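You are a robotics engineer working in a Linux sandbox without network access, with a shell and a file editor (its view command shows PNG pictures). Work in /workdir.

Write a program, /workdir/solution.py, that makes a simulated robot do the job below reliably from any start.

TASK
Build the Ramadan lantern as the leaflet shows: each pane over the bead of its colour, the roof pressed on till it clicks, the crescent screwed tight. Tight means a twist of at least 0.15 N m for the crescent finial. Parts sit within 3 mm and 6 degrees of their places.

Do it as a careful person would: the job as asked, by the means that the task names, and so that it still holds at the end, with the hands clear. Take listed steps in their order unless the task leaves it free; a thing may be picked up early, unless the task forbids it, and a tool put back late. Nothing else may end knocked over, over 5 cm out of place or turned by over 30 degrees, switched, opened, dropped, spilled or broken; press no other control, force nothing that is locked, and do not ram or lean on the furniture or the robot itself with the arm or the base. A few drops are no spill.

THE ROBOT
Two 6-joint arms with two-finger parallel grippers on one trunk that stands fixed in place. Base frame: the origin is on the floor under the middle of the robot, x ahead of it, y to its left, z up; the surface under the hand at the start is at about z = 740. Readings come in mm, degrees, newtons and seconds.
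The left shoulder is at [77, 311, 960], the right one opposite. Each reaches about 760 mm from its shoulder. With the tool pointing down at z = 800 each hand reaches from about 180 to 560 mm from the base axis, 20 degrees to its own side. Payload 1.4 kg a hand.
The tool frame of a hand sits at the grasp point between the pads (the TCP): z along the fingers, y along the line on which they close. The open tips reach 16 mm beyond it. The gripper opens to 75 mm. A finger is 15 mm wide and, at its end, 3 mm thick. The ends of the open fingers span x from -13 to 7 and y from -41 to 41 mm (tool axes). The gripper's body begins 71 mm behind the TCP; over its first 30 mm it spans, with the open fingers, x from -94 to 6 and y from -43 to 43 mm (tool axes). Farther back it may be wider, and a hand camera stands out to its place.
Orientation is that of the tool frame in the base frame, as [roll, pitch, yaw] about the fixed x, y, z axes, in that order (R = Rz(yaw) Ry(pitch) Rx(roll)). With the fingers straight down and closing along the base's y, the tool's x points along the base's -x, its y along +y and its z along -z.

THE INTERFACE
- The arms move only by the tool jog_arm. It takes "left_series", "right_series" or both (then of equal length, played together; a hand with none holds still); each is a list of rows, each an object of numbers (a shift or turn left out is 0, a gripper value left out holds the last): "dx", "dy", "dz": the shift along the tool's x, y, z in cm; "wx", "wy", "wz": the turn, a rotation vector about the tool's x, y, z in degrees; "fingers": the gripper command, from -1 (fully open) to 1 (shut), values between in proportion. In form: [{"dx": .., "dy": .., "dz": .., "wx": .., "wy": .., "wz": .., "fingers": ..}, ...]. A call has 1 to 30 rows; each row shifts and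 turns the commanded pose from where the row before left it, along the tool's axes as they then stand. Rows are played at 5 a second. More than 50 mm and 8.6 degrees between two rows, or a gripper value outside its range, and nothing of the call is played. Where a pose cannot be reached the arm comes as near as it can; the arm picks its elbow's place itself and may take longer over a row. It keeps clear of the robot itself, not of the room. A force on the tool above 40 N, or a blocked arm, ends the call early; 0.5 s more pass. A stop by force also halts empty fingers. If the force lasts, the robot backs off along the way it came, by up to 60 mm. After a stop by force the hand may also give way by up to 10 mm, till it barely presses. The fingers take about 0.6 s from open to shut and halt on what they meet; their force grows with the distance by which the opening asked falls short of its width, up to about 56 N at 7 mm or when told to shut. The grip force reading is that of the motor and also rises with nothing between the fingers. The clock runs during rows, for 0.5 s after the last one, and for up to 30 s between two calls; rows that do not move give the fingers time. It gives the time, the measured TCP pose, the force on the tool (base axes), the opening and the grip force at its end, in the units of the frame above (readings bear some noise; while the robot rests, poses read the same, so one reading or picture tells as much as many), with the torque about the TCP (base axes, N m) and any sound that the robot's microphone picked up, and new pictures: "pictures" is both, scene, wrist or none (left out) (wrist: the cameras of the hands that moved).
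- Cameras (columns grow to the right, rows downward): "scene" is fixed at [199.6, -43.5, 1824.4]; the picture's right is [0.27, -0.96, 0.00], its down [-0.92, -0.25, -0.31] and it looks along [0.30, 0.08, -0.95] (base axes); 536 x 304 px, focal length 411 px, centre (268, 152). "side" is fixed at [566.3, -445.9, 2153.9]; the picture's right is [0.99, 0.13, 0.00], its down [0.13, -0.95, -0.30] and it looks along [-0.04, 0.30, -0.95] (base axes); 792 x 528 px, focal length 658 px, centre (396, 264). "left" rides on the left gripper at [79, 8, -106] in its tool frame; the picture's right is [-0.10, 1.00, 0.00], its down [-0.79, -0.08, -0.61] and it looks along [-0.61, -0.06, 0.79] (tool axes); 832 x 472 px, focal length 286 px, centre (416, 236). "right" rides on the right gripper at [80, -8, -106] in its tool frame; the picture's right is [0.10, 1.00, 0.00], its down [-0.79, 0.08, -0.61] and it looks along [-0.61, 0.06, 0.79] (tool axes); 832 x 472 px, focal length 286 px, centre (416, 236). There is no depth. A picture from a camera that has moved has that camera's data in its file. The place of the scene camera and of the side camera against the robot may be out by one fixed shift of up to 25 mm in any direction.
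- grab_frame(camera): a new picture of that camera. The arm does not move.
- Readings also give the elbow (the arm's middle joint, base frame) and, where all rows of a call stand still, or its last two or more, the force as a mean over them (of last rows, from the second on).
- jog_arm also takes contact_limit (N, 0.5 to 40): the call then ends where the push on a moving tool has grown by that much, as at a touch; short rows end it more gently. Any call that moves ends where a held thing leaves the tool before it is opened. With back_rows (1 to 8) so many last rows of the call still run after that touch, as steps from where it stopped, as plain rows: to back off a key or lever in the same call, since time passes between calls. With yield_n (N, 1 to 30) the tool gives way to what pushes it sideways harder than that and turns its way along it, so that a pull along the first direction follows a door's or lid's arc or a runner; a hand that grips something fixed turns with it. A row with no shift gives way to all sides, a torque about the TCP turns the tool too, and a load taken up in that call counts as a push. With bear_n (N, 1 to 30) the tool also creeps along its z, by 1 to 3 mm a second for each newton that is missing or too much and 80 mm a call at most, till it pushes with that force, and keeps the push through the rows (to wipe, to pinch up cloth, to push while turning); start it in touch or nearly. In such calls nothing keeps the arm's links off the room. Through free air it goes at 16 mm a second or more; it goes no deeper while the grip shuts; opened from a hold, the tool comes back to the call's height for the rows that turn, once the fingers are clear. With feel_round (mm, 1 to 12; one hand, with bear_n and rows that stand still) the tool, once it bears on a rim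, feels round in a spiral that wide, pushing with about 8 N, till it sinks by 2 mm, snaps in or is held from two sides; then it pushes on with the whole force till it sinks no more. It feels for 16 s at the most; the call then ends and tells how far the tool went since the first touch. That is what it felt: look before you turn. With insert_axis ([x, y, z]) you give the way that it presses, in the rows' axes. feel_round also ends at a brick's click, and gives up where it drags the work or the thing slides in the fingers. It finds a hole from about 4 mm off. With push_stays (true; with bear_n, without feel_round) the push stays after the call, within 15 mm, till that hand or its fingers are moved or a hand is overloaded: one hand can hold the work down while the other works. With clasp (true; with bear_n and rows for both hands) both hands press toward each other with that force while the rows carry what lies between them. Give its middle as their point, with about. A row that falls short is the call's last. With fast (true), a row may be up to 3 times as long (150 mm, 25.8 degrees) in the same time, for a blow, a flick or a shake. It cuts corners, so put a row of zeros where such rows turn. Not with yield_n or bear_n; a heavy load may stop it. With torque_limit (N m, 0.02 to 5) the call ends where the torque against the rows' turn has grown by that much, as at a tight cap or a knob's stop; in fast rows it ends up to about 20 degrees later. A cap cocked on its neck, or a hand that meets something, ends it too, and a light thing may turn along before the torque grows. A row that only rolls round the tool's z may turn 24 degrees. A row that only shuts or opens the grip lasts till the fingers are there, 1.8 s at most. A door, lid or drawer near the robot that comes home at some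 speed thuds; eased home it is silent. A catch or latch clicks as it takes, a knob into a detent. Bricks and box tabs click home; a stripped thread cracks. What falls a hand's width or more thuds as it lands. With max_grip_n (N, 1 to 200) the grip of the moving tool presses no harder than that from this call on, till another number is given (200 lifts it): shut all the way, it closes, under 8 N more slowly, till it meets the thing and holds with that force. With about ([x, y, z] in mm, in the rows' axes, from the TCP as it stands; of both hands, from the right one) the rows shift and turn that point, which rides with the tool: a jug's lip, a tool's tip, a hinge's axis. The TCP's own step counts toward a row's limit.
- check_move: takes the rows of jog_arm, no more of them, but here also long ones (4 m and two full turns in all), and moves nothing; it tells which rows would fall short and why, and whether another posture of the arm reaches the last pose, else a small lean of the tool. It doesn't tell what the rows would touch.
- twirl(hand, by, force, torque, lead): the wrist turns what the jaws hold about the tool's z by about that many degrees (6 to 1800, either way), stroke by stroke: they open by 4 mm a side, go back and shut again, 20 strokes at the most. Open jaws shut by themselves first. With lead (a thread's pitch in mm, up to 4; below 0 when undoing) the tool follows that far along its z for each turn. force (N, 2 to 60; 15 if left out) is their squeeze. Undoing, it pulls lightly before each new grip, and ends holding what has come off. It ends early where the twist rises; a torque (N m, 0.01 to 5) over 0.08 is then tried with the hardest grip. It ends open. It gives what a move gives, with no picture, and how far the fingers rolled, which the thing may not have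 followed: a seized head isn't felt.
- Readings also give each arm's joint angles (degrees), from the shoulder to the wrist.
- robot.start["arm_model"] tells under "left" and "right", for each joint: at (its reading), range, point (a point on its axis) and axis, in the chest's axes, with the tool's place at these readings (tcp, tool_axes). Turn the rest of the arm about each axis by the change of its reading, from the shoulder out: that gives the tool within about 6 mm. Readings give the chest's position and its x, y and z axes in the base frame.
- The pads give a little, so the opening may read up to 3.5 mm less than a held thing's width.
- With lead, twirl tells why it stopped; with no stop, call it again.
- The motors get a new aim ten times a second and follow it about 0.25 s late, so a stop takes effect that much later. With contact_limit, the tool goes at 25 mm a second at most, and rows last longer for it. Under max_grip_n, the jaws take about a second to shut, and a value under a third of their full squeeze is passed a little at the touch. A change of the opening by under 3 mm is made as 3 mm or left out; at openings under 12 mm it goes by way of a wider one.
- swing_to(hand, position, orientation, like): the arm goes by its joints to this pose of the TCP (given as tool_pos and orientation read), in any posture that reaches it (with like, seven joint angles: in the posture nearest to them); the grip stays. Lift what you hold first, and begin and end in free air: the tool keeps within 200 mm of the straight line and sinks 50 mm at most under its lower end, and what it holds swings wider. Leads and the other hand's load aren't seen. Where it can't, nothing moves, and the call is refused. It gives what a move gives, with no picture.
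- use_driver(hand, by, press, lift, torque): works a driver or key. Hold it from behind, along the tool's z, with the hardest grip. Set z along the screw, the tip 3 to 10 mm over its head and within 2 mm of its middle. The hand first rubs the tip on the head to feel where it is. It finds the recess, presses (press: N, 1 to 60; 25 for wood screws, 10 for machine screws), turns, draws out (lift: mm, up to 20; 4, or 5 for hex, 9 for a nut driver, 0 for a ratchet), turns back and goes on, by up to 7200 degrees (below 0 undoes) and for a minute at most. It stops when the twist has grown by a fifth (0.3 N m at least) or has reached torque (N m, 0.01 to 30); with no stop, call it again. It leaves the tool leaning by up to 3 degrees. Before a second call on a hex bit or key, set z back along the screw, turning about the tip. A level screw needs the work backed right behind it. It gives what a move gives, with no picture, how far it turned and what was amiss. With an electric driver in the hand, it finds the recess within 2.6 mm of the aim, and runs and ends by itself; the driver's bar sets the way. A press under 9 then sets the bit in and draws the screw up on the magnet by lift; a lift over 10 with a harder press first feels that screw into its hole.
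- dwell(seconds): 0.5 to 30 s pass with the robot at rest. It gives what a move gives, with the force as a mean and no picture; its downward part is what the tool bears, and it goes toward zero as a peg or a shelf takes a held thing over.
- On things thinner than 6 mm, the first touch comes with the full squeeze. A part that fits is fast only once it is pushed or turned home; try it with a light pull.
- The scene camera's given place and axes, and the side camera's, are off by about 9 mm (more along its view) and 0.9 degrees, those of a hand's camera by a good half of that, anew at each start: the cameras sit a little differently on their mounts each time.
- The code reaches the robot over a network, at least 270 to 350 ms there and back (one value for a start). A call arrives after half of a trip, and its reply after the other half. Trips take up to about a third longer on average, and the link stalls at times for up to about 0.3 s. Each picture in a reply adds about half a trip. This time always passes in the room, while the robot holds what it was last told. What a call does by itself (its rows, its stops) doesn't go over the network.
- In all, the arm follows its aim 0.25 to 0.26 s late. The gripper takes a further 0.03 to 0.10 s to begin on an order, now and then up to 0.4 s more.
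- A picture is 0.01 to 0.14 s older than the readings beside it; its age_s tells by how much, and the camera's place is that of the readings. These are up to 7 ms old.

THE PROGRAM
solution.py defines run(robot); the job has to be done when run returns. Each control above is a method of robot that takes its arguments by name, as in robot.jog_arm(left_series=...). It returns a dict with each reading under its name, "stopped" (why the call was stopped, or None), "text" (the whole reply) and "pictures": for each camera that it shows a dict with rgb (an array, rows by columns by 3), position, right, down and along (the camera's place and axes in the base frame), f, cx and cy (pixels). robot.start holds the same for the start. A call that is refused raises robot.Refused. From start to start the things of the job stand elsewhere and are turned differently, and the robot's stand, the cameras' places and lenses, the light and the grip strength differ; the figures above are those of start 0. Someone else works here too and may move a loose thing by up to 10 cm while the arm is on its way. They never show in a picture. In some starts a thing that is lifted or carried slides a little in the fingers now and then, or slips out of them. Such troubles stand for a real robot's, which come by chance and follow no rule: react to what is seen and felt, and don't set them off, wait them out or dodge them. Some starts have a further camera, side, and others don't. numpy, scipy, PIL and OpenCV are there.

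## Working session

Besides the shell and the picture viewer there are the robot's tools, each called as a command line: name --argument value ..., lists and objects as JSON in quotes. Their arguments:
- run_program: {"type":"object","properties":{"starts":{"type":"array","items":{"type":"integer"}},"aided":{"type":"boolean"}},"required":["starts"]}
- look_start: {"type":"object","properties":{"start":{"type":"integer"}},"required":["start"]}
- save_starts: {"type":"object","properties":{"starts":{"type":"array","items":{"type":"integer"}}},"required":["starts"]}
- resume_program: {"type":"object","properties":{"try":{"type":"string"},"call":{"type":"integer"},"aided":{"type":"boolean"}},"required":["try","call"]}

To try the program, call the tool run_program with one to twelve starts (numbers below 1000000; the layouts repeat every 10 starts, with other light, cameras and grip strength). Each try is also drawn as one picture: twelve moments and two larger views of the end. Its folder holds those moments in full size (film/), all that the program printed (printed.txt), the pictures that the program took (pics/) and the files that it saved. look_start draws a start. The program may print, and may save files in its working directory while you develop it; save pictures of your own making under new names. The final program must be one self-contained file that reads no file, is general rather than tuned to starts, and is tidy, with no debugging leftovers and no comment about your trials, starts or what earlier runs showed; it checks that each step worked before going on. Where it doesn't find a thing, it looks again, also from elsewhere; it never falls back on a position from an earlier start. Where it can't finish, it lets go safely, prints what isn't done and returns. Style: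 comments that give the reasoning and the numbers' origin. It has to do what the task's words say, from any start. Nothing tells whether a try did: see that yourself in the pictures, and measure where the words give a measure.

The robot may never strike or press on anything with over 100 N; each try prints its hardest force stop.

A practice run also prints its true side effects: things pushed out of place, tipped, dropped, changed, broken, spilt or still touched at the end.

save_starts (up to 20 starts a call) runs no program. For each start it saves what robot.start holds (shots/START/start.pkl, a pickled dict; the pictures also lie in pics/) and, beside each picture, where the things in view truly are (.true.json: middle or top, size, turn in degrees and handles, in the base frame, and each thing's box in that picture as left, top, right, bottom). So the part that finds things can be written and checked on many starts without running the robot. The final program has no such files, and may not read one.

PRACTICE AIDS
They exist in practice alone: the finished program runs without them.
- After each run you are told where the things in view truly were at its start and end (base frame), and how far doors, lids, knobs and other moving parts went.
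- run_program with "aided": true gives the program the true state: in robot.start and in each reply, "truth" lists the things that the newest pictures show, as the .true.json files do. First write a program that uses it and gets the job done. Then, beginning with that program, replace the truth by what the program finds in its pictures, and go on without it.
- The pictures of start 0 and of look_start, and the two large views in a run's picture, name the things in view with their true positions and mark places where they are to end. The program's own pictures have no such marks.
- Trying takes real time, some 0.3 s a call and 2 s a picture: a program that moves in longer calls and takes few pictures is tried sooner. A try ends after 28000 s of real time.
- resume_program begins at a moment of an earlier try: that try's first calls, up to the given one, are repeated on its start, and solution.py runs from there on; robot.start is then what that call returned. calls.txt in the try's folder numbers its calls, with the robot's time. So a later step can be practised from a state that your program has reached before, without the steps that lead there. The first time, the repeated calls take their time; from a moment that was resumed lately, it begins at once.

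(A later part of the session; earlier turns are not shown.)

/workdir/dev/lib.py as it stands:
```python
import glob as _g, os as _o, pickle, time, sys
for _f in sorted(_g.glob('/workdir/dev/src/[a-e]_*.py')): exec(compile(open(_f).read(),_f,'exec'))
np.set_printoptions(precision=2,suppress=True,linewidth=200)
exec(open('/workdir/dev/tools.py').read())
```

```bash
cd /workdir/dev; ls; wc -l src/*; cat m3.py
```

```text
Troof.pkl
Ts.pkl
Ts2.pkl
a1.py
a2.py
a3.py
a4.py
a5.py
base.py
build.sh
cal1.py
clean_v7.py
crop.py
e1.py
e2.py
e3.py
e4.py
ed.py
ex1.py
ex2.py
ex3.py
ex4.py
ex5.py
f1.py
f10.py
f11.py
f12.py
f13.py
f2.py
f3.py
f4.py
f5.py
f6.py
f7.py
f8.py
f9.py
fin.pkl
finger.pkl
g1.py
g2.py
g3.py
g4.py
g5.py
geo2.py
geo_dome.py
geo_fin.py
geo_finger.py
geo_finger2.py
geo_frame.py
geo_roof.py
h1.py
h10.py
h11.py
h2.py
h3.py
h4.py
h5.py
h6.py
h7.py
h8.py
h9.py
held.pkl
i1.py
i2.py
i3.py
i4.py
i5.py
i6.py
i7.py
i8.py
i9.py
j1.py
j2.py
k1.py
k2.py
k3.py
kin.py
lg.sh
lib.py
m1.py
m2.py
m3.py
mc.sh
mock.py
mont.py
ov.py
p1.py
p2.py
p3.py
src
src_v1
src_v2
src_v3
src_v4
src_v5
src_v6
src_v7
src_v7b
strip.py
sum.py
t1.py
tools.py
trc.py
vis0.py
x_collect.py
x_d1.py
x_drop.py
x_five.py
x_four.py
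x_full.py
x_ho.py
x_one.py
x_res.py
x_six.py
x_st.py
x_step.py
x_survey.py
x_three.py
x_two.py
   114 src/a_geometry.py
   259 src/b_shapes.py
   231 src/c_vision.py
   326 src/d_arm.py
  1032 src/e_job.py
  1962 total
from lib import *
job=Job(FakeRobot(pickle.load(open('../shots/200/start.pkl','rb')))); job.frame=WORKPLACE
part=PANE_PARTS['red']
pts=[(x,y,z) for x in (370,440) for y in (-50,30) for z in (240,)]
for giver,taker in ((job.right,job.left),(job.left,job.right)):
  print(giver.side,pts); job.arm=taker; giver.part=part; taker.part=None
  for grip,pitch,back in ((18,90,14),(18,270,14),(18,70,14),(18,110,14),(6,25,0),(6,5,0),(6,35,0),(18,50,0),(6,335,0),(18,310,0)):
    held=inverse(shift(0,0,grip)@rz(90)@ry(pitch)@shift(0,0,-back))
    face=60 if taker is job.left else 240
    seat=rz(face)@shift(0,PANE_APOTHEM,FLOOR); placings={}; row=[]
    for x,y,z in pts:
      best=(-99,)
      for yaw,tilt in itertools.product(ROUND[::2],range(-90,91,20)):
        pose=shift(x,y*taker.left,TABLE+z)@rz(yaw)@rx(tilt)@shift(*-part.shape.middle); T=pose@inverse(held)
        room=min(giver.room(T),giver.room(T@shift(0,0,-45)),apply(T,BULK)[:,2].min()-CLUTTER)
        if room>5:
            job.neighbours=[(BODY,T),(hand_shape(51),T)]
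            m,g,p=job.plan(part,pose,seat,placings)
            if g is not None: best=max(best,(round(m),yaw,tilt,round(angle(g[:3,2],UP)),round(room)))
      row.append(best)
    print('  ',grip,pitch,row)
job.neighbours=[]
for arm in (job.left,job.right):
  job.arm=arm
  for face in range(0,360,60):
    seat=rz(face)@shift(0,PANE_APOTHEM,FLOOR)
    print(arm.side,face,' '.join('%d:%d'%(pitch,max(-9,job.best_turn(part,seat,inverse(shift(0,0,96)@rz(90)@ry(pitch)))[0])) for pitch in range(115,250,10)))
```

```bash
cd /workdir/dev; sed -n 1,420p src/e_job.py
```

```text
# ---------------------------------------------------------------- the parts

ROUND = tuple(range(0, 360, 15))


def stances(shape, height, yaws=(0,), tilts=(0,), rolls=(0,)):
    """Poses of a shape with its middle over the origin, so high above the table."""
    return [shift(0, 0, TABLE + height) @ rz(yaw) @ ry(tilt) @ rz(roll) @ shift(*-shape.middle)
            for yaw in yaws for tilt in tilts for roll in rolls]


@dataclass(eq=False)
class Part:
    shape: Shape
    side: int               # 1 or -1: whether it is looked for on the left or on the right first
    rests: list             # (shape as it shows, stances, doubt): first as it is laid out, then as it may fall
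    grips: tuple            # the TCP's height on it, best first
    width: float            # what the fingers read on it
    opening: float
    force: float
    pitches: tuple          # of the tool against its axis, as suit it best; 180 is straight down
    tilts: tuple            # in which it can be set down
    entry: float            # its foot's height in the lantern where it first has to fit
    sure: float = 0.65      # the least score of a fit that is trusted; the plainer the shape, the more it needs
    bite: float = 9         # how far below that it is surely in
    fence: float = 0        # the height in the lantern that the fingertips must stay above
    slide: float = 0        # from how high above its seat it is guided well enough to slide down by itself
    turns: tuple = ROUND    # about its axis, that leave it the same
    sides: tuple = ROUND    # from which it can be gripped


# The boards are 12 thick. Loose parts lie on them, beside them or across an edge, so they are sought at half that.
LOOSE = (8, 8, 8, 20, 20, 25)
CANDLE_PART = Part(CANDLE, 1, [(HELD_UP_CANDLE, stances(CANDLE, 55), (8, 8, 8, 4, 4, 1)),
                               (CANDLE, stances(CANDLE, 16, ROUND, (90,)) + stances(CANDLE, 30, ROUND[::2], (65,)), LOOSE)],
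                   grips=(76,), width=19.5, opening=44, force=15, pitches=(160,), tilts=(0, 90, -90), entry=46, sure=0.75, slide=12)
# A pane is taken by the upper corners of its rim, which stand over the posts till it is three quarters in.
PANE_PARTS = {colour: Part(pane, 1, [(RACKED_PANES[colour], stances(pane, 63, range(0, 180, 12)), (8, 8, 8, 4, 4, 8)),
                                     (pane, stances(pane, 8, ROUND, (90,), (90,)) + stances(pane, 30, ROUND, (65,), (90,))
                                      + stances(pane, 48, ROUND, (35,), (90,)), LOOSE)],
                           grips=(96, 84, 70), width=51, opening=68, force=20, pitches=(155,), tilts=(90, -90, 45, -45), entry=POST_TOP, sure=0.6,
                           fence=POST_TOP + 3, slide=78, turns=(0, 180), sides=(90, 270)) for colour, pane in PANES.items()}
ROOF_PART = Part(ROOF, -1, [(ROOF, stances(ROOF, 65, range(0, 60, 8)), (15, 15, 15, 8, 8, 8)),
                            (ROOF, stances(ROOF, 32, ROUND, (118,), (0, 30)), LOOSE)],
                 grips=(58,), width=46.5, opening=70, force=200, pitches=(165,), tilts=(0, 118, -118), entry=POST_TOP, bite=5, turns=ROUND[::4])
DOME_PART = Part(DOME, -1, [(DOME, stances(DOME, 29) + stances(DOME, 29, ROUND[::3], (21,)), (8, 8, 8, 12, 12, 1)),
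                            (DOME, stances(DOME, 31, ROUND[::2], (86, 140)) + stances(DOME, 27, tilts=(180,)), (8, 8, 8, 20, 20, 1))],
                 grips=(19,), width=55.5, opening=75, force=25, pitches=(150,), tilts=(0, 86, -86), entry=ROOF_SEAT + STUD_TIP)
FINIAL_PART = Part(FINIAL, -1, [(FINIAL, stances(FINIAL, 15, range(0, 360, 20), (90, 112), (0, 55, 90, 125)), LOOSE),
                                (FINIAL, stances(FINIAL, 33, ROUND[:12:2]), LOOSE)],
                   grips=(8,), width=23.6, opening=46, force=40, pitches=(110, 250), tilts=(0, 90, -90), entry=ROOF_SEAT + STUD_TIP)


# ---------------------------------------------------------------- the job

CLUTTER = TABLE + 130  # nothing that is laid out stands higher than the frame's posts
RAILS = TABLE + 32     # the top of the panes' rack
# Where the left arm looks for things; the right arm's places mirror them. The table stands between two walls,
# so none of them takes the wrist farther out than the hands are at the start.
STATIONS = ((490, 330), (520, 400), (500, 150), (320, 220), (350, 380), (590, 300), (420, 0))
# Here, with one face toward the left shoulder, that arm reaches all six faces and both arms reach the crescent.
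WORKPLACE = shift(303, 18, TABLE) @ rz(40)
MEETING = shift(430, 0, TABLE + 215)  # where one hand passes a pane to the other, above all that stands about
LIFT, HOVER = 35, 20  # clear of the rack's slots, which are 20 deep; and over the place where a part enters
SECOND_AIMS = ((0, 0), (0, 0), (1.6, 0), (-1.6, 0), (0, 1.4), (0, -1.4), (3, 0), (-3, 0))


def outlook(target, distance, azimuth, elevation):
    """The tool pose whose camera sees a point from so far, in the part of its picture that the fingers leave free."""
    return shift(*target) @ rz(azimuth) @ ry(90 + elevation) @ shift(0, 0, -distance) @ ry(17) @ shift(-80, 0, 106)


def higher(T, rise):
    return shift(0, 0, rise) @ T


def end_over(part, pose):
    return pose @ about(part.shape.middle, ry(180))


class Job:
    def __init__(self, robot):
        self.left, self.right = Arm(robot, 'left'), Arm(robot, 'right')
        self.arm = self.right            # the one at work; the other is parked, unless it holds out a pane
        self.lantern = copy.copy(FRAME)  # grows as parts are put on
        self.top = POST_TOP
        self.frame = None                # where the lantern stands
        self.stand = 0                   # counts its moves
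        self.beads = np.zeros((3, 3))    # how often each pair of faces showed each colour
        self.last_place = None           # where the part in work was last known to be
        self.dice = np.random.default_rng(0)
        self.spilt = set()               # the kinds of which one may have fallen
        self.tried = []                  # the tool's poses in which it has reached for the part in work
        self.doubts = 0                  # how often the present grip on it has left too little to be seen
        self.neighbours = []             # (shape, pose) of what stands near a fallen part

    # -- getting about

    def raised(self, T, height):
        """T with hand and load above a height, drawn back and tipped as far as the arm needs to reach that."""
        arm, points = self.arm, self.arm.points()
        if apply(T, points)[:, 2].min() > height:
            return T
        outward, q, ways = unit([*(T[:2, 3] - arm.base[:2]), 0]), arm.joints_of(T)[0], []
        for eased in (1, 0.85, 0.7, 0.4):  # a wrist near its limits is straightened on the way
            start = axes(*arm.pose_of(q * [1, 1, 1, 1, eased, eased])[:3, :3].T, T[:3, 3])
            for back, tip in itertools.product((0, 40, 80, 130), (0, 10, -15, 20, -30, 30, 45)):
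                way = shift(*-outward * back) @ about(T[:3, 3], turn(*np.cross(outward, UP) * tip)) @ start
                ways.append(higher(way, height - apply(way, points)[:, 2].min()))
                if arm.room(ways[-1]) > 4:
                    return ways[-1]
        return max(ways, key=arm.room)

    def travel(self, target, **options):
        """Goes up, across and down to a pose."""
        height = CLUTTER
        if self.frame is not None:
            line = np.linspace(self.arm.tool[:2, 3], target[:2, 3], 20)
            if np.linalg.norm(line - self.frame[:2, 3], axis=1).min() < 220:  # the hand reaches 130 about its TCP
                height = max(height, TABLE + self.top)
        self.arm.go(self.raised(self.arm.tool, height + 18), self.raised(target, height + 18), target, **options)

    def park(self):
        self.travel(shift(260, 1.2 * self.arm.base[1], 1030) @ ry(160))

    @property
    def other(self):
        return self.right if self.arm is self.left else self.left

    def use(self, arm):
        """Changes arms. Each sees the lantern up to 2 cm from where the other does, so the new one looks for itself."""
        if arm is not self.arm:
            self.park()
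            self.arm = arm
            if self.frame is not None:
                self.get_bearings()

    @contextlib.contextmanager
    def other_at_work(self):
        """Lends the work to the other arm for a few moves."""
        self.arm = self.other
        try:
            yield
        finally:
            self.arm = self.other

    def gap(self, T, points=BULK):
        """How near the hand's body at T, and further points of the tool, come to the lantern and the neighbours."""
        gaps = [np.inf]
        for shape, pose in self.neighbours + [(self.lantern, self.frame)] * (self.frame is not None):
            seen = inverse(pose) @ T
            if norm((T - pose)[:2, 3]) < 300:
                gaps += [shape.gaps(apply(seen, points)).min(), BODY.gaps(apply(inverse(seen), shape.points())).min()]
        return min(gaps)

    def view(self):
        """The newest picture of the work; a part in the fingers is measured in it."""
        arm, view = self.arm, self.arm.view()
        if arm.part:
            self.measure_load(view)
            view.blockers.append((arm.part.shape, arm.tool @ arm.held))
        return view

    def measure_load(self, view):
        """Finds the part in the fingers. It may have slid down, or swung about the line of the grip."""
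        arm, tool, dice = self.arm, self.arm.tool, np.random.default_rng(0)

        def fit(T):
            return view.fit(arm.part.shape, T, 4, (2, 1.5, 2, 2, 5, 3), pivot=inverse(T) @ tool)

        best = first = fit(tool @ arm.gripped)
        if first.score < min(0.93, arm.hold_score - 0.04):
            scatter = (3, 0, 3, 0, 8, 0) if first.score > 0.4 else (8, 0, 8, 0, 12, 0)
            fits = [fit(higher(tool @ step(dice.normal(0, 1, 6) * scatter) @ arm.gripped, -slid))
                    for slid in (-5, 0, 6, 12, 18) * 12]
            found = best_fit(f for f in fits if f.count > 0.8 * first.count)
            if found.score > max(0.5, first.score + 0.03):
                arm.gripped = inverse(tool) @ found.pose
                best = fit(found.pose)
            arm.hold_score = max(best.score, 0.6)
        if best.score > 0.5:
            arm.held = inverse(tool) @ best.pose
        arm.load_seen = best.score > 0.35
        log('held', best.score, best.count, best is first, amounts(arm.held @ inverse(arm.gripped)))

    def look_at(self, point, distance, azimuth=0.0, elevation=55):
        """Takes a picture of a point, as nearly from the side asked as reach and the things about allow."""
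        arm, points = self.arm, self.arm.points()
        changes = sorted(itertools.product((0, 30, 60, 100, 150), (0, -12, 12, -24, 24, 35), (0, 0.3, 0.6, 1)),
                         key=lambda change: change[0] / 60 + abs(change[1]) / 12 + change[2] * (abs(azimuth) + 1) / 20)
        for farther, steeper, less in changes:
            T = outlook(point, distance + farther, heading(point - arm.base) + azimuth * (1 - less), elevation + steeper)
            if arm.part:  # the load fills the picture's middle
                T = T @ shift(0, 0.4 * distance * arm.left, 0)
            if arm.room(T) > 6 and apply(T, points)[:, 2].min() > CLUTTER + 10 and self.gap(T, points) > 30:
                self.travel(T, width=None if arm.part else 6, pictures='wrist')
                return self.view()
        return None

    # -- the frame

    def level(self, T):
        """A seen pose of the lantern stood upright on the table. Its top, where the work is, keeps its place."""
        return shift(*apply(T, self.top * UP)[:2], TABLE) @ rz(heading(T[:, 0]))

    def find_lantern(self, view, guess, radius=120):
        """The lantern in a picture: at the guess, or else wherever it has been moved within the radius."""
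        fit = view.refit(self.lantern, guess, (8, 8, 8, 2, 2, 3), good=0.72, tries=4)
        if fit.score < 0.72 or fit.count < 100:
            poses = view.search(self.lantern, stances(FRAME, POST_TOP / 2, range(0, 60, 6)), guess[:2, 3], radius)
            fits = [view.fit(self.lantern, T, 6, (20, 20, 20, 5, 5, 6)) for T in poses]
            found = best_fit(f for f in fits if f.count > 150 and angle(f.pose[:3, 2], UP) < 10)
            if found.score > max(0.64, fit.score + 0.05):
                # Its edges look the same every 60 degrees; beads and panes tell the faces apart.
                turns = [found.pose @ rz(a) for a in range(0, 360, 60)]
                pose = max(turns, key=lambda T: view.colours(self.lantern, T).sum() - angle(T[:3, 0], guess[:3, 0]) / 90)
                fit = view.fit(self.lantern, pose, 1.5)
        log('lantern', fit.score, fit.count, '' if fit.pose is None else show(fit.pose))
        if fit.score < (0.6 if fit.count >= 100 else 0.85) or fit.count < 50:  # a few edges have to fit all the better
            return NO_FIT
        if self.frame is not None and norm(fit.pose[:2, 3] - self.frame[:2, 3]) > 25:
            self.moved()
        self.frame = self.level(fit.pose)
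        return fit

    def follow_lantern(self, view):
        """The lantern's pose as a near picture shows it. With little of it in view, its last place counts for much."""
        fit = view.fit(self.lantern, self.frame, 4, (3.5, 3.5, 2.5, 0.8, 0.8, 1.5), pivot=shift(0, 0, self.top))
        log('follow', fit.score, fit.count, '' if fit.pose is None else show(fit.pose))
        if fit.count < 100:
            return fit.pose if fit.score > 0.65 else self.frame
        if fit.score < 0.65:
            stand, fit = self.stand, self.find_lantern(view, self.frame)
            if fit.pose is None:
                self.seek_lantern()
            if fit.pose is None or stand != self.stand:
                raise Failed('the lantern is not where it was')
        self.frame = self.level(fit.pose)
        return fit.pose

    def moved(self):
        self.stand += 1
        self.beads[:] = 0

    def seek_lantern(self):
        """Looks for the lantern from well above, first where it last stood, then all over the table's middle."""
        places = [] if self.frame is None else [self.frame[:2, 3]]
        for place in places + [(490, -50), (380, -50), (480, -200), (480, 120), (330, -150), (580, -50)]:
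            point = np.array([*place, TABLE + 60])
            view = self.look_at(point, 380, 0, 50)
            guess = shift(*place, TABLE) if self.frame is None else self.frame
            if view and self.find_lantern(view, guess, 200).score > 0.64:
                return
        raise Failed('the lantern frame was not found')

    def sight(self, azimuth, elevation, distance):
        """One more view of the frame, to learn the arm's errors and the beads' colours."""
        arm, view = self.arm, self.look_at(apply(self.frame, FRAME.middle), distance, azimuth, elevation)
        fit = self.find_lantern(view, self.frame) if view else NO_FIT
        if fit.pose is None:
            return self.seek_lantern()
        view.blockers.append((self.lantern, fit.pose))
        for face, colour in itertools.product(range(6), range(3)):
            self.beads[face % 3, colour] += view.share(bead(GLASS[colour]), fit.pose @ rz(60 * face))
        seen = inverse(view.camera) @ fit.pose
        arm.calibrate(seen, fit.info, self.stand)
        self.frame = self.level(arm.tool @ arm.mount @ seen)
        log('errors', arm.errors, show(arm.tool @ arm.mount @ seen))

    def get_bearings(self):
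        """Looks at the lantern; an arm needs three different views before its errors are known."""
        for view in ((0, 50, 320), (45 * self.arm.left, 45, 280), (-40 * self.arm.left, 60, 280))[:max(1, 3 - len(self.arm.sightings))]:
            self.sight(*view)

    def astray(self):
        """How far the frame stands from the workplace, and the turn that it lacks."""
        return norm((WORKPLACE - self.frame)[:3, 3]), wrap(heading(WORKPLACE[:, 0]) - heading(self.frame[:, 0]), 60)

    def plan_pull(self, arm):
        """The merit of an arm's best grasp on a post, that grasp, and how far toward the workplace it can pull.

        The fingers close across one face, between its outer lip and the next face's inner one. That is
        the post's narrowest width, 15, so it does not twist in them.
        """
        pull, options = (WORKPLACE - self.frame)[:3, 3], []
        for face, x, way, pitch in itertools.product(range(0, 360, 60), (27, -27), (0, 180), range(125, 171, 5)):
            grasp = rz(face) @ shift(x, 49.5, 112) @ rz(way) @ ry(pitch)
            T = self.frame @ grasp
            taking = min(arm.room(T), arm.room(higher(T, 45)), 12)
            if taking > 0:
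                taking = min(taking, self.gap(T))
                cost = 0.1 * angle(pull, T[:3, 3] - apply(self.frame, 112 * UP)) + 0.1 * angle(T[:3, 2], -UP)
                for share in (1, 0.4):
                    goal = shift(*share * pull) @ self.frame @ rz(share * self.astray()[1])
                    merit = min(taking, arm.room(goal @ grasp))
                    options.append((merit - 30 * (merit < 2) - cost - 12 * (1 - share), grasp, goal))
        return max(options, key=lambda option: option[0], default=(-np.inf, None, None))

    def draw_frame(self):
        """Pulls the frame by a post toward the workplace, with the arm that suits it better."""
        free = [arm for arm in (self.arm, self.other) if not arm.part]
        self.use(max(free, key=lambda arm: self.plan_pull(arm)[0] + 5 * (arm is self.arm)))
        arm = self.arm
        merit, grasp, goal = self.plan_pull(arm)
        log('merit', merit, arm.side)
        if grasp is None:
            raise Failed('the frame stands out of reach')
        self.travel(higher(self.frame @ grasp, 45), width=42, pictures='wrist')
        target = self.follow_lantern(self.view()) @ grasp
        arm.go(higher(target, 35), pace=0.4)
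        arm.settle(ZERO, target[:3, 3] + 35 * UP, 2)
        arm.go(target, pace=0.3)
        arm.hold(width=0, max_grip_n=200)
        try:
            if not 11 < arm.width < 19:
                raise Failed('the post was missed')
            held, end = inverse(arm.tool) @ self.frame, goal @ inverse(self.frame) @ arm.tool
            # Pulled flat, so high up, it would tip; an upward pull takes load off its leading edge.
            arm.go(higher(arm.tool, 12), higher(end, 12), pace=0.34)
            arm.go(end, pace=0.2)
            self.frame = self.level(arm.tool @ held)
        finally:
            self.moved()
            arm.let_go(42)
            arm.go(higher(arm.tool, 45))

    def bring_frame(self):
        for leeway in (1, 1, 1, 1.5, 2):
            if (np.abs(self.astray()) < leeway * np.array([20, 12])).all():
                return
            with self.retrying('bringing the frame near'):
                self.draw_frame()
            self.get_bearings()

    def set_up_frame(self):
        """Finds the frame, brings it in reach and returns the first of the two opposite faces for each colour."""
        self.use(self.right)
        self.seek_lantern()
        self.get_bearings()
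        self.bring_frame()
        self.use(self.right)
        for view in ((-60, 45, 280), (50, 65, 260), (10, 35, 300)):
            self.sight(*view)
        self.use(self.left)
        for view in ((20, 70, 230), (60, 45, 280), (-50, 65, 260), (0, 40, 280)):
            self.sight(*view)
            totals = sorted((self.beads[order, range(3)].sum(), order) for order in itertools.permutations(range(3)))
            if totals[-1][0] > totals[-2][0] + 1.5:
                log('beads', self.beads.round(1).tolist())
                return dict(zip(GLASS, totals[-1][1]))
        raise Failed('the beads could not be told apart')

    # -- finding a part

    def matches(self, view, rests, place, radius, known=None):
        """All fits of a part near a place, scored by edges and colour; known is a pose that it was seen in before."""
        ceiling = max(TABLE + 100, 0 if known is None else known[2, 3] + 80)
        for shape, poses, doubt in rests:
            starts = view.search(shape, poses, place, radius, 12)
            if known is not None and min(angle(T[:3, 2], known[:3, 2]) for T in poses) < 40:
                starts += [known, *view.search(shape, [shift(*-np.array(place)) @ known], place, radius, 1)]
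            for fit in (view.fit(shape, T, 6, doubt) for T in starts):
                middle = apply(fit.pose, shape.middle) if fit.count >= 45 else None
                if middle is not None and TABLE - 25 < middle[2] < ceiling and norm((middle - self.frame[:3, 3])[:2]) > 70:
                    yield fit._replace(score=fit.score * min(1, view.share(shape, fit.pose) / 0.45) * min(1, fit.count / 70)
                                       - (known is not None) * max(0, norm(middle[:2] - place) - 25) / 100)

    def survey(self, views, middle):
        """Notes the parts that stand round a fallen one, so that the hand keeps clear of them."""
        self.neighbours, middles = [], [middle]
        for view, part in itertools.product(views, (*PANE_PARTS.values(), CANDLE_PART, ROOF_PART, DOME_PART)):
            for fit in self.matches(view, part.rests[:1], middle[:2], 150):
                place = apply(fit.pose, part.shape.middle)
                if fit.score > part.sure and min(norm(place - other) for other in middles) > 20:
                    self.neighbours.append((part.shape, fit.pose))
                    middles.append(place)
        log('neighbours', [(shape.name, show(T)) for shape, T in self.neighbours])

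    def spot(self, view, part, place, radius, fallen, known=None):
        """The part's best fit in a picture."""
        lantern = view.refit(self.lantern, self.frame, (12, 12, 12, 2, 2, 3), good=0.65, tries=6)
        view.blank(self.lantern, lantern.pose if lantern.score > 0.6 and lantern.count > 100 else self.frame)
        fits = list(self.matches(view, part.rests[:1 + fallen], place, radius, known))
        # Of two panes the nearer one comes first: it can be gripped more steeply, as the nearer face needs.
        good = [fit for fit in fits if fit.score > 0.8 and known is None and part.fence]
        if good:
            nearest = min(norm(fit.pose[:3, 3] - self.arm.base) for fit in good)
            fits = [fit for fit in good if norm(fit.pose[:3, 3] - self.arm.base) < nearest + 20]
        fit = best_fit(fits)
        if fit.score > 0 and (part.fence or part is CANDLE_PART):
            fit = fit._replace(pose=self.right_way_up(view, part, fit.pose, known))
        log('spot', part.shape.name, fit.score, fit.count, '' if fit.pose is None else show(fit.pose))
        return fit

    def right_way_up(self, view, part, pose, known):
        """A pane's top is whichever end is higher; a fallen candle's is where the wick shows."""
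        def merit(T):
            if part.fence or abs(T[2, 2]) > 0.9:
                return T[2, 2]
            wick = view.fit(WICK, T, 1.5, (0.5, 0.5, 0.5, 0.2, 0.2, 0.2))
            log('wick', wick.score, wick.count)
            return (wick.score if wick.count else 0.4) + (0 if known is None else 0.15 * T[:3, 2] @ known[:3, 2])

        return max(pose, end_over(part, pose), key=merit)

    def look_for(self, part, place, fallen):
        """Looks round a place from afar, and again from near by if something there is like the part."""
        far = self.look_at(np.array([*place, TABLE + 30]), 330)
        fit = self.spot(far, part, place, 240, fallen) if far else NO_FIT
        if fit.score < part.sure - 0.15:
            return None
        middle = apply(fit.pose, part.shape.middle)
        near = self.look_at(middle, 220, 0, 60)
        if near:
            fit = self.spot(near, part, middle[:2], 60 * fallen, fallen, fit.pose)
        if fit.score < part.sure:
            return None
        if fallen:
```

```bash
cd /workdir/dev; sed -n 420,740p src/e_job.py
```

```text
        if fallen:
            self.survey(filter(None, (near, far)), apply(fit.pose, part.shape.middle))
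        return fit.pose

    def hunt(self, part):
        """Searches the table with one arm after the other. The one that finds the part in its reach stays at work."""
        side, seen = part.side, False
        if self.last_place is not None:
            side = self.last_place[1]
            self.spilt.add(part)
        for turn_round, arm in enumerate((self.left, self.right)[::1 if side > 0 else -1] * 2):
            self.use(arm)
            for place in [self.last_place] * (self.last_place is not None) + [(x, y * arm.left) for x, y in STATIONS]:
                # What is less likely comes second: a part that has fallen unnoticed, or the racked twin of a fallen pane.
                pose = self.look_for(part, place, (part in self.spilt) != (turn_round > 1))
                if pose is not None:
                    if any(ease > 0 for ease, *_ in self.grasps(part, pose)) or self.drags(part, pose):
                        return pose
                    self.last_place, seen = apply(pose, part.shape.middle)[:2], True
                    break
        raise Lost('it lies out of reach' if seen else 'it was not found')

    # -- choosing a grasp

    def release(self, part, seat, held):
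        """How well the arm manages to put a part in a seat, and how far above the seat it lets go."""
        # A pane can only be steered in while the pads hold it and the camera sees its foot and what is below that.
        _, down, ahead = apply(inverse(self.arm.mount), held[:3, 3])
        if part.fence and (abs(inverse(held)[1, 3]) > 7 or not -0.5 < down / ahead < 0.25):
            return -1, 0
        T, hand = self.frame @ seat @ inverse(held), np.r_[BULK, fingers(part.opening)[8:], fingers(part.width)[8:]]
        entering = self.arm.ease(higher(T, part.entry + HOVER - seat[2, 3]))
        least = max(0, part.fence - apply(seat @ inverse(held), fingers(part.width))[:, 2].min())
        for rise in np.arange(least, max(least, part.slide) + 1, 12):  # the less it slides, the better
            merit = min(entering, self.arm.ease(higher(T, rise)), 20 - 0.3 * (rise - least))
            if merit > 0:
                merit = min(merit, 2 * self.gap(higher(T, rise), hand) - 6)
            if merit > 3 or entering < 0:
                break
        return merit, rise

    def best_turn(self, part, seat, held):
        """Of the turns in which the part fits its seat, the one that the arm manages best, and how well."""
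        return max(((self.release(part, seat @ rz(a), held)[0], seat @ rz(a)) for a in part.turns), key=lambda entry: entry[0])

    def ground(self, part, pose):
        """The height of what a part rests on."""
        return TABLE if self.other.part else apply(pose, part.shape.marks[:, 0])[:, 2].min()

    def grasps(self, part, pose, like=None):
        """The grasps that the arm can make on a part where it lies: ease, cost, kind, the grasp in its axes, its pose."""
        yield from self.grasps_from_above(part, pose, like)
        if part.fence and pose[2, 2] < 0.5:  # either end of a lying pane may become its top
            yield from self.grasps_from_above(part, end_over(part, pose), like)

    def grasps_from_above(self, part, pose, like):
        arm, hand, shut = self.arm, np.r_[BULK, fingers(part.opening)], fingers(part.width)
        floor = self.ground(part, pose)
        first = heading(pose[2]) if part.turns is ROUND else 0  # a round part can be gripped dead level
        for grip, side, pitch in itertools.product(part.grips, part.sides, range(50, 311, 5)):
            grasp = shift(0, 0, grip) @ rz(first + side) @ ry(pitch)
            T = pose @ grasp
            if T[2, 2] > -0.6:
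                continue
            # The tips reach 16 beyond the TCP, so on a low part the hand stays back.
            back = max(0, (floor + (0 if part.fence else 1.5) - apply(T, shut)[:, 2].min()) / -T[2, 2])
            T, grasp = T @ shift(0, 0, -back), grasp @ shift(0, 0, -back)
            if apply(T, BULK)[:, 2].min() < max(RAILS + 4, T[2, 3] + 10) or arm.room(T) < 2:
                continue
            if part.shape.gaps(apply(grasp, PAD)).min() > 2.5 or part.shape.gaps(apply(grasp, np.r_[BULK, shut[8:]])).min() < 0:
                continue
            gap = min(self.gap(higher(T, rise), hand) for rise in (0, 45, 90))
            cost = 0.15 * min(abs(pitch - best) for best in part.pitches) + 0.4 * back + 4 * part.grips.index(grip)
            if part.fence and back > 7:
                # The tips alone pinch it: best square on, not at its very end, and with the rest of it on the camera's side.
                cost = 0.6 * abs(wrap(pitch - 90, 180)) + 40 * (grip == part.grips[0]) + 12 * (pitch < 180)
            cost += 0.6 * max(0, 18 + 20 * bool(self.other.part) - gap)  # seen from another posture, things are 1 or 2 cm off
            cost += 0.15 * max(0, abs(apply(T, WRIST_POINT)[1]) - max(abs(T[1, 3]), 520))  # toward the wall
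            cost += 15 * sum(norm(amounts(inverse(tried) @ T) * [1, 1, 1, 0.4, 0.4, 0.4]) < 12 for tried in self.tried)
            if like is not None:
                cost += 0.1 * min(30, norm(amounts(inverse(like) @ T)[3:]))
            if gap > 6:
                yield min(arm.ease(T), arm.ease(higher(T, 45))), cost, (grip, side % part.turns[1], pitch), grasp, pose

    def plan(self, part, pose, seat, placings, like=None):
        """The merit of the grasp that best suits both where a part lies and its seat, that grasp, and the part's pose.

        Below zero it serves for taking only. placings keeps what was worked out for the seat.
        """
        options, best = self.grasps(part, pose, like), (-np.inf, None, pose)
        for taking, cost, key, grasp, pose in sorted(options, key=lambda option: option[1] - option[0]):
            if taking > 0 and 50 + taking - cost > best[0]:
                if key not in placings:
                    placings[key] = self.best_turn(part, seat, inverse(grasp))[0]
                merit = 50 + min(taking, placings[key]) - cost if placings[key] > 2 else taking - cost - 20
                best = max(best, (merit, grasp, pose), key=lambda entry: entry[0])
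        return best

    # -- taking a part and laying it down

    def come_over(self, part, pose, seat):
        """Brings the open hand over a part, looking again from there. Returns the part's pose and the one to grip it in."""
        arm, placings, target, gap = self.arm, {}, None, None
        try:
            for _ in range(6):
                merit, grasp, pose = self.plan(part, pose, seat, placings, target)
                if grasp is None:
                    raise Failed('it lies out of reach')
                target = pose @ grasp
                above = arm.tool[2, 3] - target[2, 3]
                off = amounts(inverse(arm.tool) @ higher(target, above))
                log('plan', merit, angle(grasp[:3, 2], UP), grasp[:3, 3], off)
                if gap == 22 and norm(off[:3]) < 6 and norm(off[3:]) < 6:
                    break
                if gap and norm(off[:3]) < 20 and norm(off[3:]) < 15:
                    gap = 22
                    arm.go(higher(target, max(gap, above - 8)), higher(target, gap), pace=0.5, pictures='wrist')
                else:
                    gap = 45
                    self.travel(higher(target, gap), width=part.opening, pictures='wrist')
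                self.last_place, view = apply(pose, part.shape.middle)[:2], arm.view()
                view.blockers += self.neighbours * bool(self.other.part)
                fit = self.spot(view, part, self.last_place, 0, True, pose)
                if fit.score < part.sure - 0.1:
                    raise Failed('it is no longer where it was')
                pose = fit.pose
        finally:
            self.tried += [target] * (target is not None)
        return pose, target

    def take(self, part, pose, seat):
        """Grips a part and lifts it, or takes it out of the other hand."""
        arm = self.arm
        pose, target = self.come_over(part, pose, seat)
        arm.go(higher(target, 15), pace=0.3)
        arm.settle(ZERO, target[:3, 3] + 14 * UP, 1.5)
        held = self.reach_down(part, pose, target)
        arm.hold(width=0, max_grip_n=part.force)
        log('grip', arm.width, apply(held, part.grips[0] * UP))
        if abs(arm.width - part.width) > 4:
            arm.let_go(part.opening)
            raise Failed('the fingers missed it')
        arm.part, arm.hold_score, self.doubts = part, 1.0, 0
        arm.held = arm.gripped = shift(0, -apply(held, part.grips[0] * UP)[1]) @ held  # the fingers centre it
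        if self.other.part:
            with self.other_at_work():
                self.arm.let_go(part.opening)
                self.arm.go(self.arm.tool @ shift(0, 0, -45), pace=0.4)
                self.park()
            self.neighbours = []
        else:
            arm.go(higher(arm.tool, LIFT), pace=0.25)

    def reach_down(self, part, pose, target):
        """Lowers the open fingers round a part. Returns where that then lies in the tool's axes."""
        arm = self.arm
        # A part that lies is hardly higher than the error in height, so there the tips go on till they touch.
        low = self.ground(part, pose) > apply(target, fingers(0))[:, 2].min() - 4
        extra = 8 * (low and part is not DOME_PART)
        short = arm.sink(ZERO, target[:3, 3] - extra * UP) - extra
        # A finger may have landed on a board's edge; close beside the part it gets past that.
        for aside in (0, 5, -5):
            if low and short > 5:
                arm.hold(width=part.width + 7)
                short = arm.sink(ZERO, apply(target, [0, aside, 0]) - extra * UP) - extra
        log('short', short, low)
        held = inverse(arm.tool) @ higher(pose, min(short, 4) * (extra > 0 and short > 1 - extra))  # a touch tells the height
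        if part.shape.gaps(apply(inverse(held), PAD)).min() > 6:
            raise Failed('something is in the way of the fingers')
        if low and part.fence:  # a flat pane is only 3 thick
            arm.press(ZERO, -6 * UP)
        return held

    def drags(self, part, pose):
        """The ways to draw a flat pane along by a fingertip: the tool's pose at the start, and the shift."""
        if not part.fence or abs(pose[2, 1]) < 0.95:
            return []
        arm, hand = self.arm, np.r_[BULK, fingers(0)]

        def leeway(T):
            return min(arm.room(T), arm.room(higher(T, 45)), self.gap(T, hand) - 6, apply(T, BULK)[:, 2].min() - RAILS)

        starts = (shift(*apply(pose, z * UP)) @ rz(way) @ ry(lean) @ rz(roll - way) @ ry(180) @ shift(0, 0, -16)
                  for z in (51, 20, 82) for lean in (0, 15, 30) for way in ROUND[::3][:1 + 7 * lean] for roll in (0, 50, -50, -100, 100))
        T = max(starts, key=lambda T: min(leeway(T), 20) - 0.2 * angle(T[:3, 2], -UP))
        moves = [shift(*apply(rz(way), [80, 0, 0])) for way in ROUND[::2]] * (leeway(T) > 2)
        return [(T, move) for move in moves if leeway(move @ T) > 2 and self.gap(move @ T, 16 * UP[None]) > 50]

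    def drag(self, part, pose):
        """Draws a flat pane to where the table is free all round it, and toward where the arm works best."""
        arm, middle = self.arm, apply(pose, part.shape.middle) * [1, 1, 0] + TABLE * UP
        view = self.look_at(middle, 330, 0, 65) or self.view()

        def cost(way):
            spot = apply(way[1], middle)
            return view.clutter(spot, 70) + norm(spot[:2] - (380, 200 * arm.left)) / 800

        T, move = min(self.drags(part, pose), key=cost)
        log('drag', show(T), move[:2, 3])
        self.tried, self.last_place = [], apply(move, middle)[:2]
        self.travel(higher(T, 40), width=0)
        arm.go(higher(T, 14), pace=0.3)
        arm.sink(ZERO, T[:3, 3] - 10 * UP)
        pressing = higher(arm.tool, -10)  # about 4 N
        arm.go(pressing, move @ pressing, pace=0.3)
        arm.go(higher(arm.tool, 45), pace=0.3)

    def lay_aside(self, seat):
        """Sets the part down on a free spot, turned so that it can be taken anew to suit its seat."""
        arm, part, placings, ways = self.arm, self.arm.part, {}, []
        around = np.array([320, 230 * arm.left, TABLE])
        view = self.look_at(around, 330, 0, 65) or self.view()
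        view.blockers.append((self.lantern, self.frame))
        spots = sorted((around + (x, y, 0) for x in range(-40, 121, 40) for y in range(-120, 121, 40)),
                       key=lambda spot: view.clutter(spot, 55) + norm(spot - around) / 2000)
        level_grip = rz(90 - heading(inverse(arm.held)[:, 1])) @ shift(*-part.shape.middle)
        for rank, spot in enumerate(spots):
            if ways and rank >= 4:
                break
            for tilt, yaw in itertools.product(part.tilts, ROUND[::2]):
                lay = rz(yaw) @ ry(tilt) @ level_grip
                pose = shift(*spot[:2], TABLE - apply(lay, part.shape.points())[:, 2].min()) @ lay
                T = pose @ inverse(arm.held)
                lowest = min(apply(T, BULK), key=lambda point: point[2])
                if min(arm.room(T), arm.room(higher(T, 45)), self.gap(T) - 15, lowest[2] - TABLE - 15) > 4:
                    clutter = view.clutter(spot, 55) + view.clutter([*lowest[:2], TABLE], 55)
                    merit = abs(tilt) if part.fence else max(self.plan(part, pose, seat, placings)[0], -100)  # a pane ends flat
                    # A little chance keeps it from repeating a way that has not led on.
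                    ways.append((merit - 60 * clutter + self.dice.normal(0, 3), pose))
        if not ways:
            raise Failed('there is no way to set it down')
        merit, pose = max(ways, key=lambda way: way[0])
        log('aside', merit, show(pose))
        target = pose @ inverse(arm.held)
        self.travel(higher(target, 40))
        arm.go(higher(target, 16), pace=0.3)
        arm.sink(ZERO, target[:3, 3] - 20 * UP)
        self.last_place = apply(pose, part.shape.middle)[:2]
        arm.let_go(part.opening)
        arm.go(higher(arm.tool, 45), pace=0.5)

    def hand_over(self, seat):
        """Holds a pane out to the other hand, which takes it by its free end, with a grip that suits the seat."""
        giver, part, before, stand, placings = self.arm, self.arm.part, self.frame, self.stand, {}
        held = max(giver.held, end_over(part, giver.held), key=lambda T: norm(apply(T, PANE_HEIGHT * UP)))
        self.use(self.other)
        self.park()
        apart = shift(*(self.frame - before)[:3, 3] * (stand == self.stand))  # from the giver's places to the taker's

        def merit(pose):
            T = pose @ inverse(held)
            room = min(giver.room(T), giver.room(T @ shift(0, 0, -45)), apply(T, BULK)[:, 2].min() - CLUTTER)
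            self.neighbours = [(BODY, apart @ T), (hand_shape(part.width), apart @ T)]
            return self.plan(part, apart @ pose, seat, placings)[0] + 0.3 * min(room, 25) if room > 5 else -np.inf

        pose = max((MEETING @ rz(yaw) @ rx(tilt) @ shift(*-part.shape.middle) for yaw in ROUND[::2] for tilt in range(-90, 91, 20)),
                   key=merit)
        log('handover', merit(pose), show(pose))
        if merit(pose) == -np.inf:
            self.neighbours = []
            self.use(giver)
            return self.lay_aside(seat)
        self.last_place = MEETING[:2, 3]
        with self.other_at_work():
            self.travel(pose @ inverse(held))
        self.take(part, apart @ giver.tool @ held, seat)

    # -- putting a part in its place

    def hover(self, part, seat):
        """Brings the part over its seat. Where hand and part hide the lantern, that is looked at from both sides first."""
        arm, rise = self.arm, part.entry - seat[2, 3] + HOVER
        over, stand, tops = higher(self.frame @ seat, rise) @ inverse(arm.held), self.stand, []
        self.travel(over, pictures='wrist')
        view = self.view()
        if len(view.edges(self.lantern, self.frame)[0]) >= 110:
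            return view

        def merit(offset):
            T = shift(*offset) @ over
            upper = view.edges(self.lantern, shift(*-offset) @ self.frame)[0][:, 2] > self.top - 110
            return upper.sum() - 0.6 * norm(offset) + 100 * min(0, arm.room(T) - 3, self.gap(T, arm.points()) - 12)

        for side in (0, 180):
            turns = heading(over[:, 1]) + side + np.arange(-75, 76, 25)
            offset = max((apply(rz(a), [r, 0, z]) for a in turns for r in (40, 65, 90) for z in (3, 20)), key=merit)
            log('aside', merit(offset), offset)
            if merit(offset) > -50:
                arm.go(over, shift(*offset) @ over, pictures='wrist')
                if self.find_lantern(self.view(), self.frame).pose is not None:
                    tops.append(self.frame[:2, 3])
        if not tops or stand != self.stand or norm(tops[0] - tops[-1]) > 7:
            self.seek_lantern()
            self.doubts += stand == self.stand
            raise Failed('the lantern is not where it was')
        self.frame = shift(*(tops[0] - tops[-1]) / 2) @ self.frame
        arm.go(higher(self.frame @ seat, rise) @ inverse(arm.held), pictures='wrist')
        return self.view()

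    def enter(self, part, seat):
        """Looks and corrects till the part has gone in. Returns the seat's pose as this posture sees it."""
        arm, view, over = self.arm, self.hover(part, seat), part.entry - seat[2, 3]
        stops, touching, clear = [], False, 6
        for _ in range(20):
            if not arm.load_seen:
                self.doubts += 1
                raise Failed('it does not show in the fingers')
            place, foot = self.follow_lantern(view) @ seat, arm.held[:3, 3]
            error = amounts(inverse(place) @ arm.tool @ arm.held)
            gap = error[2] - over
            log('enter', gap, error)
            # A picture gives the depth to 3 mm; against an earlier miss the arm's readings give it to 1.
            if touching and norm(error[:2]) < 4.5 and (gap < -0.6 * part.bite or arm.tool[2, 3] < max(stops) - 3.5):
                return place
            # After a miss the aim is varied, mostly along the camera's view, where one picture tells least.
            along = rz(heading(place[:3, 3] - view.camera[:3, 3]))
            aim = shift(*apply(along, [*SECOND_AIMS[len(stops) % len(SECOND_AIMS)], 0])) @ place @ shift(0, 0, over)
            crooked = norm(error[3:5] if part.turns is ROUND else error[3:]) > 2
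            if touching or gap < 0:
                clear, touching = max(6, gap + 5), False
                arm.go(higher(arm.tool, clear - gap), aim @ shift(0, 0, clear) @ inverse(arm.held), pace=0.3, pictures='wrist')
```

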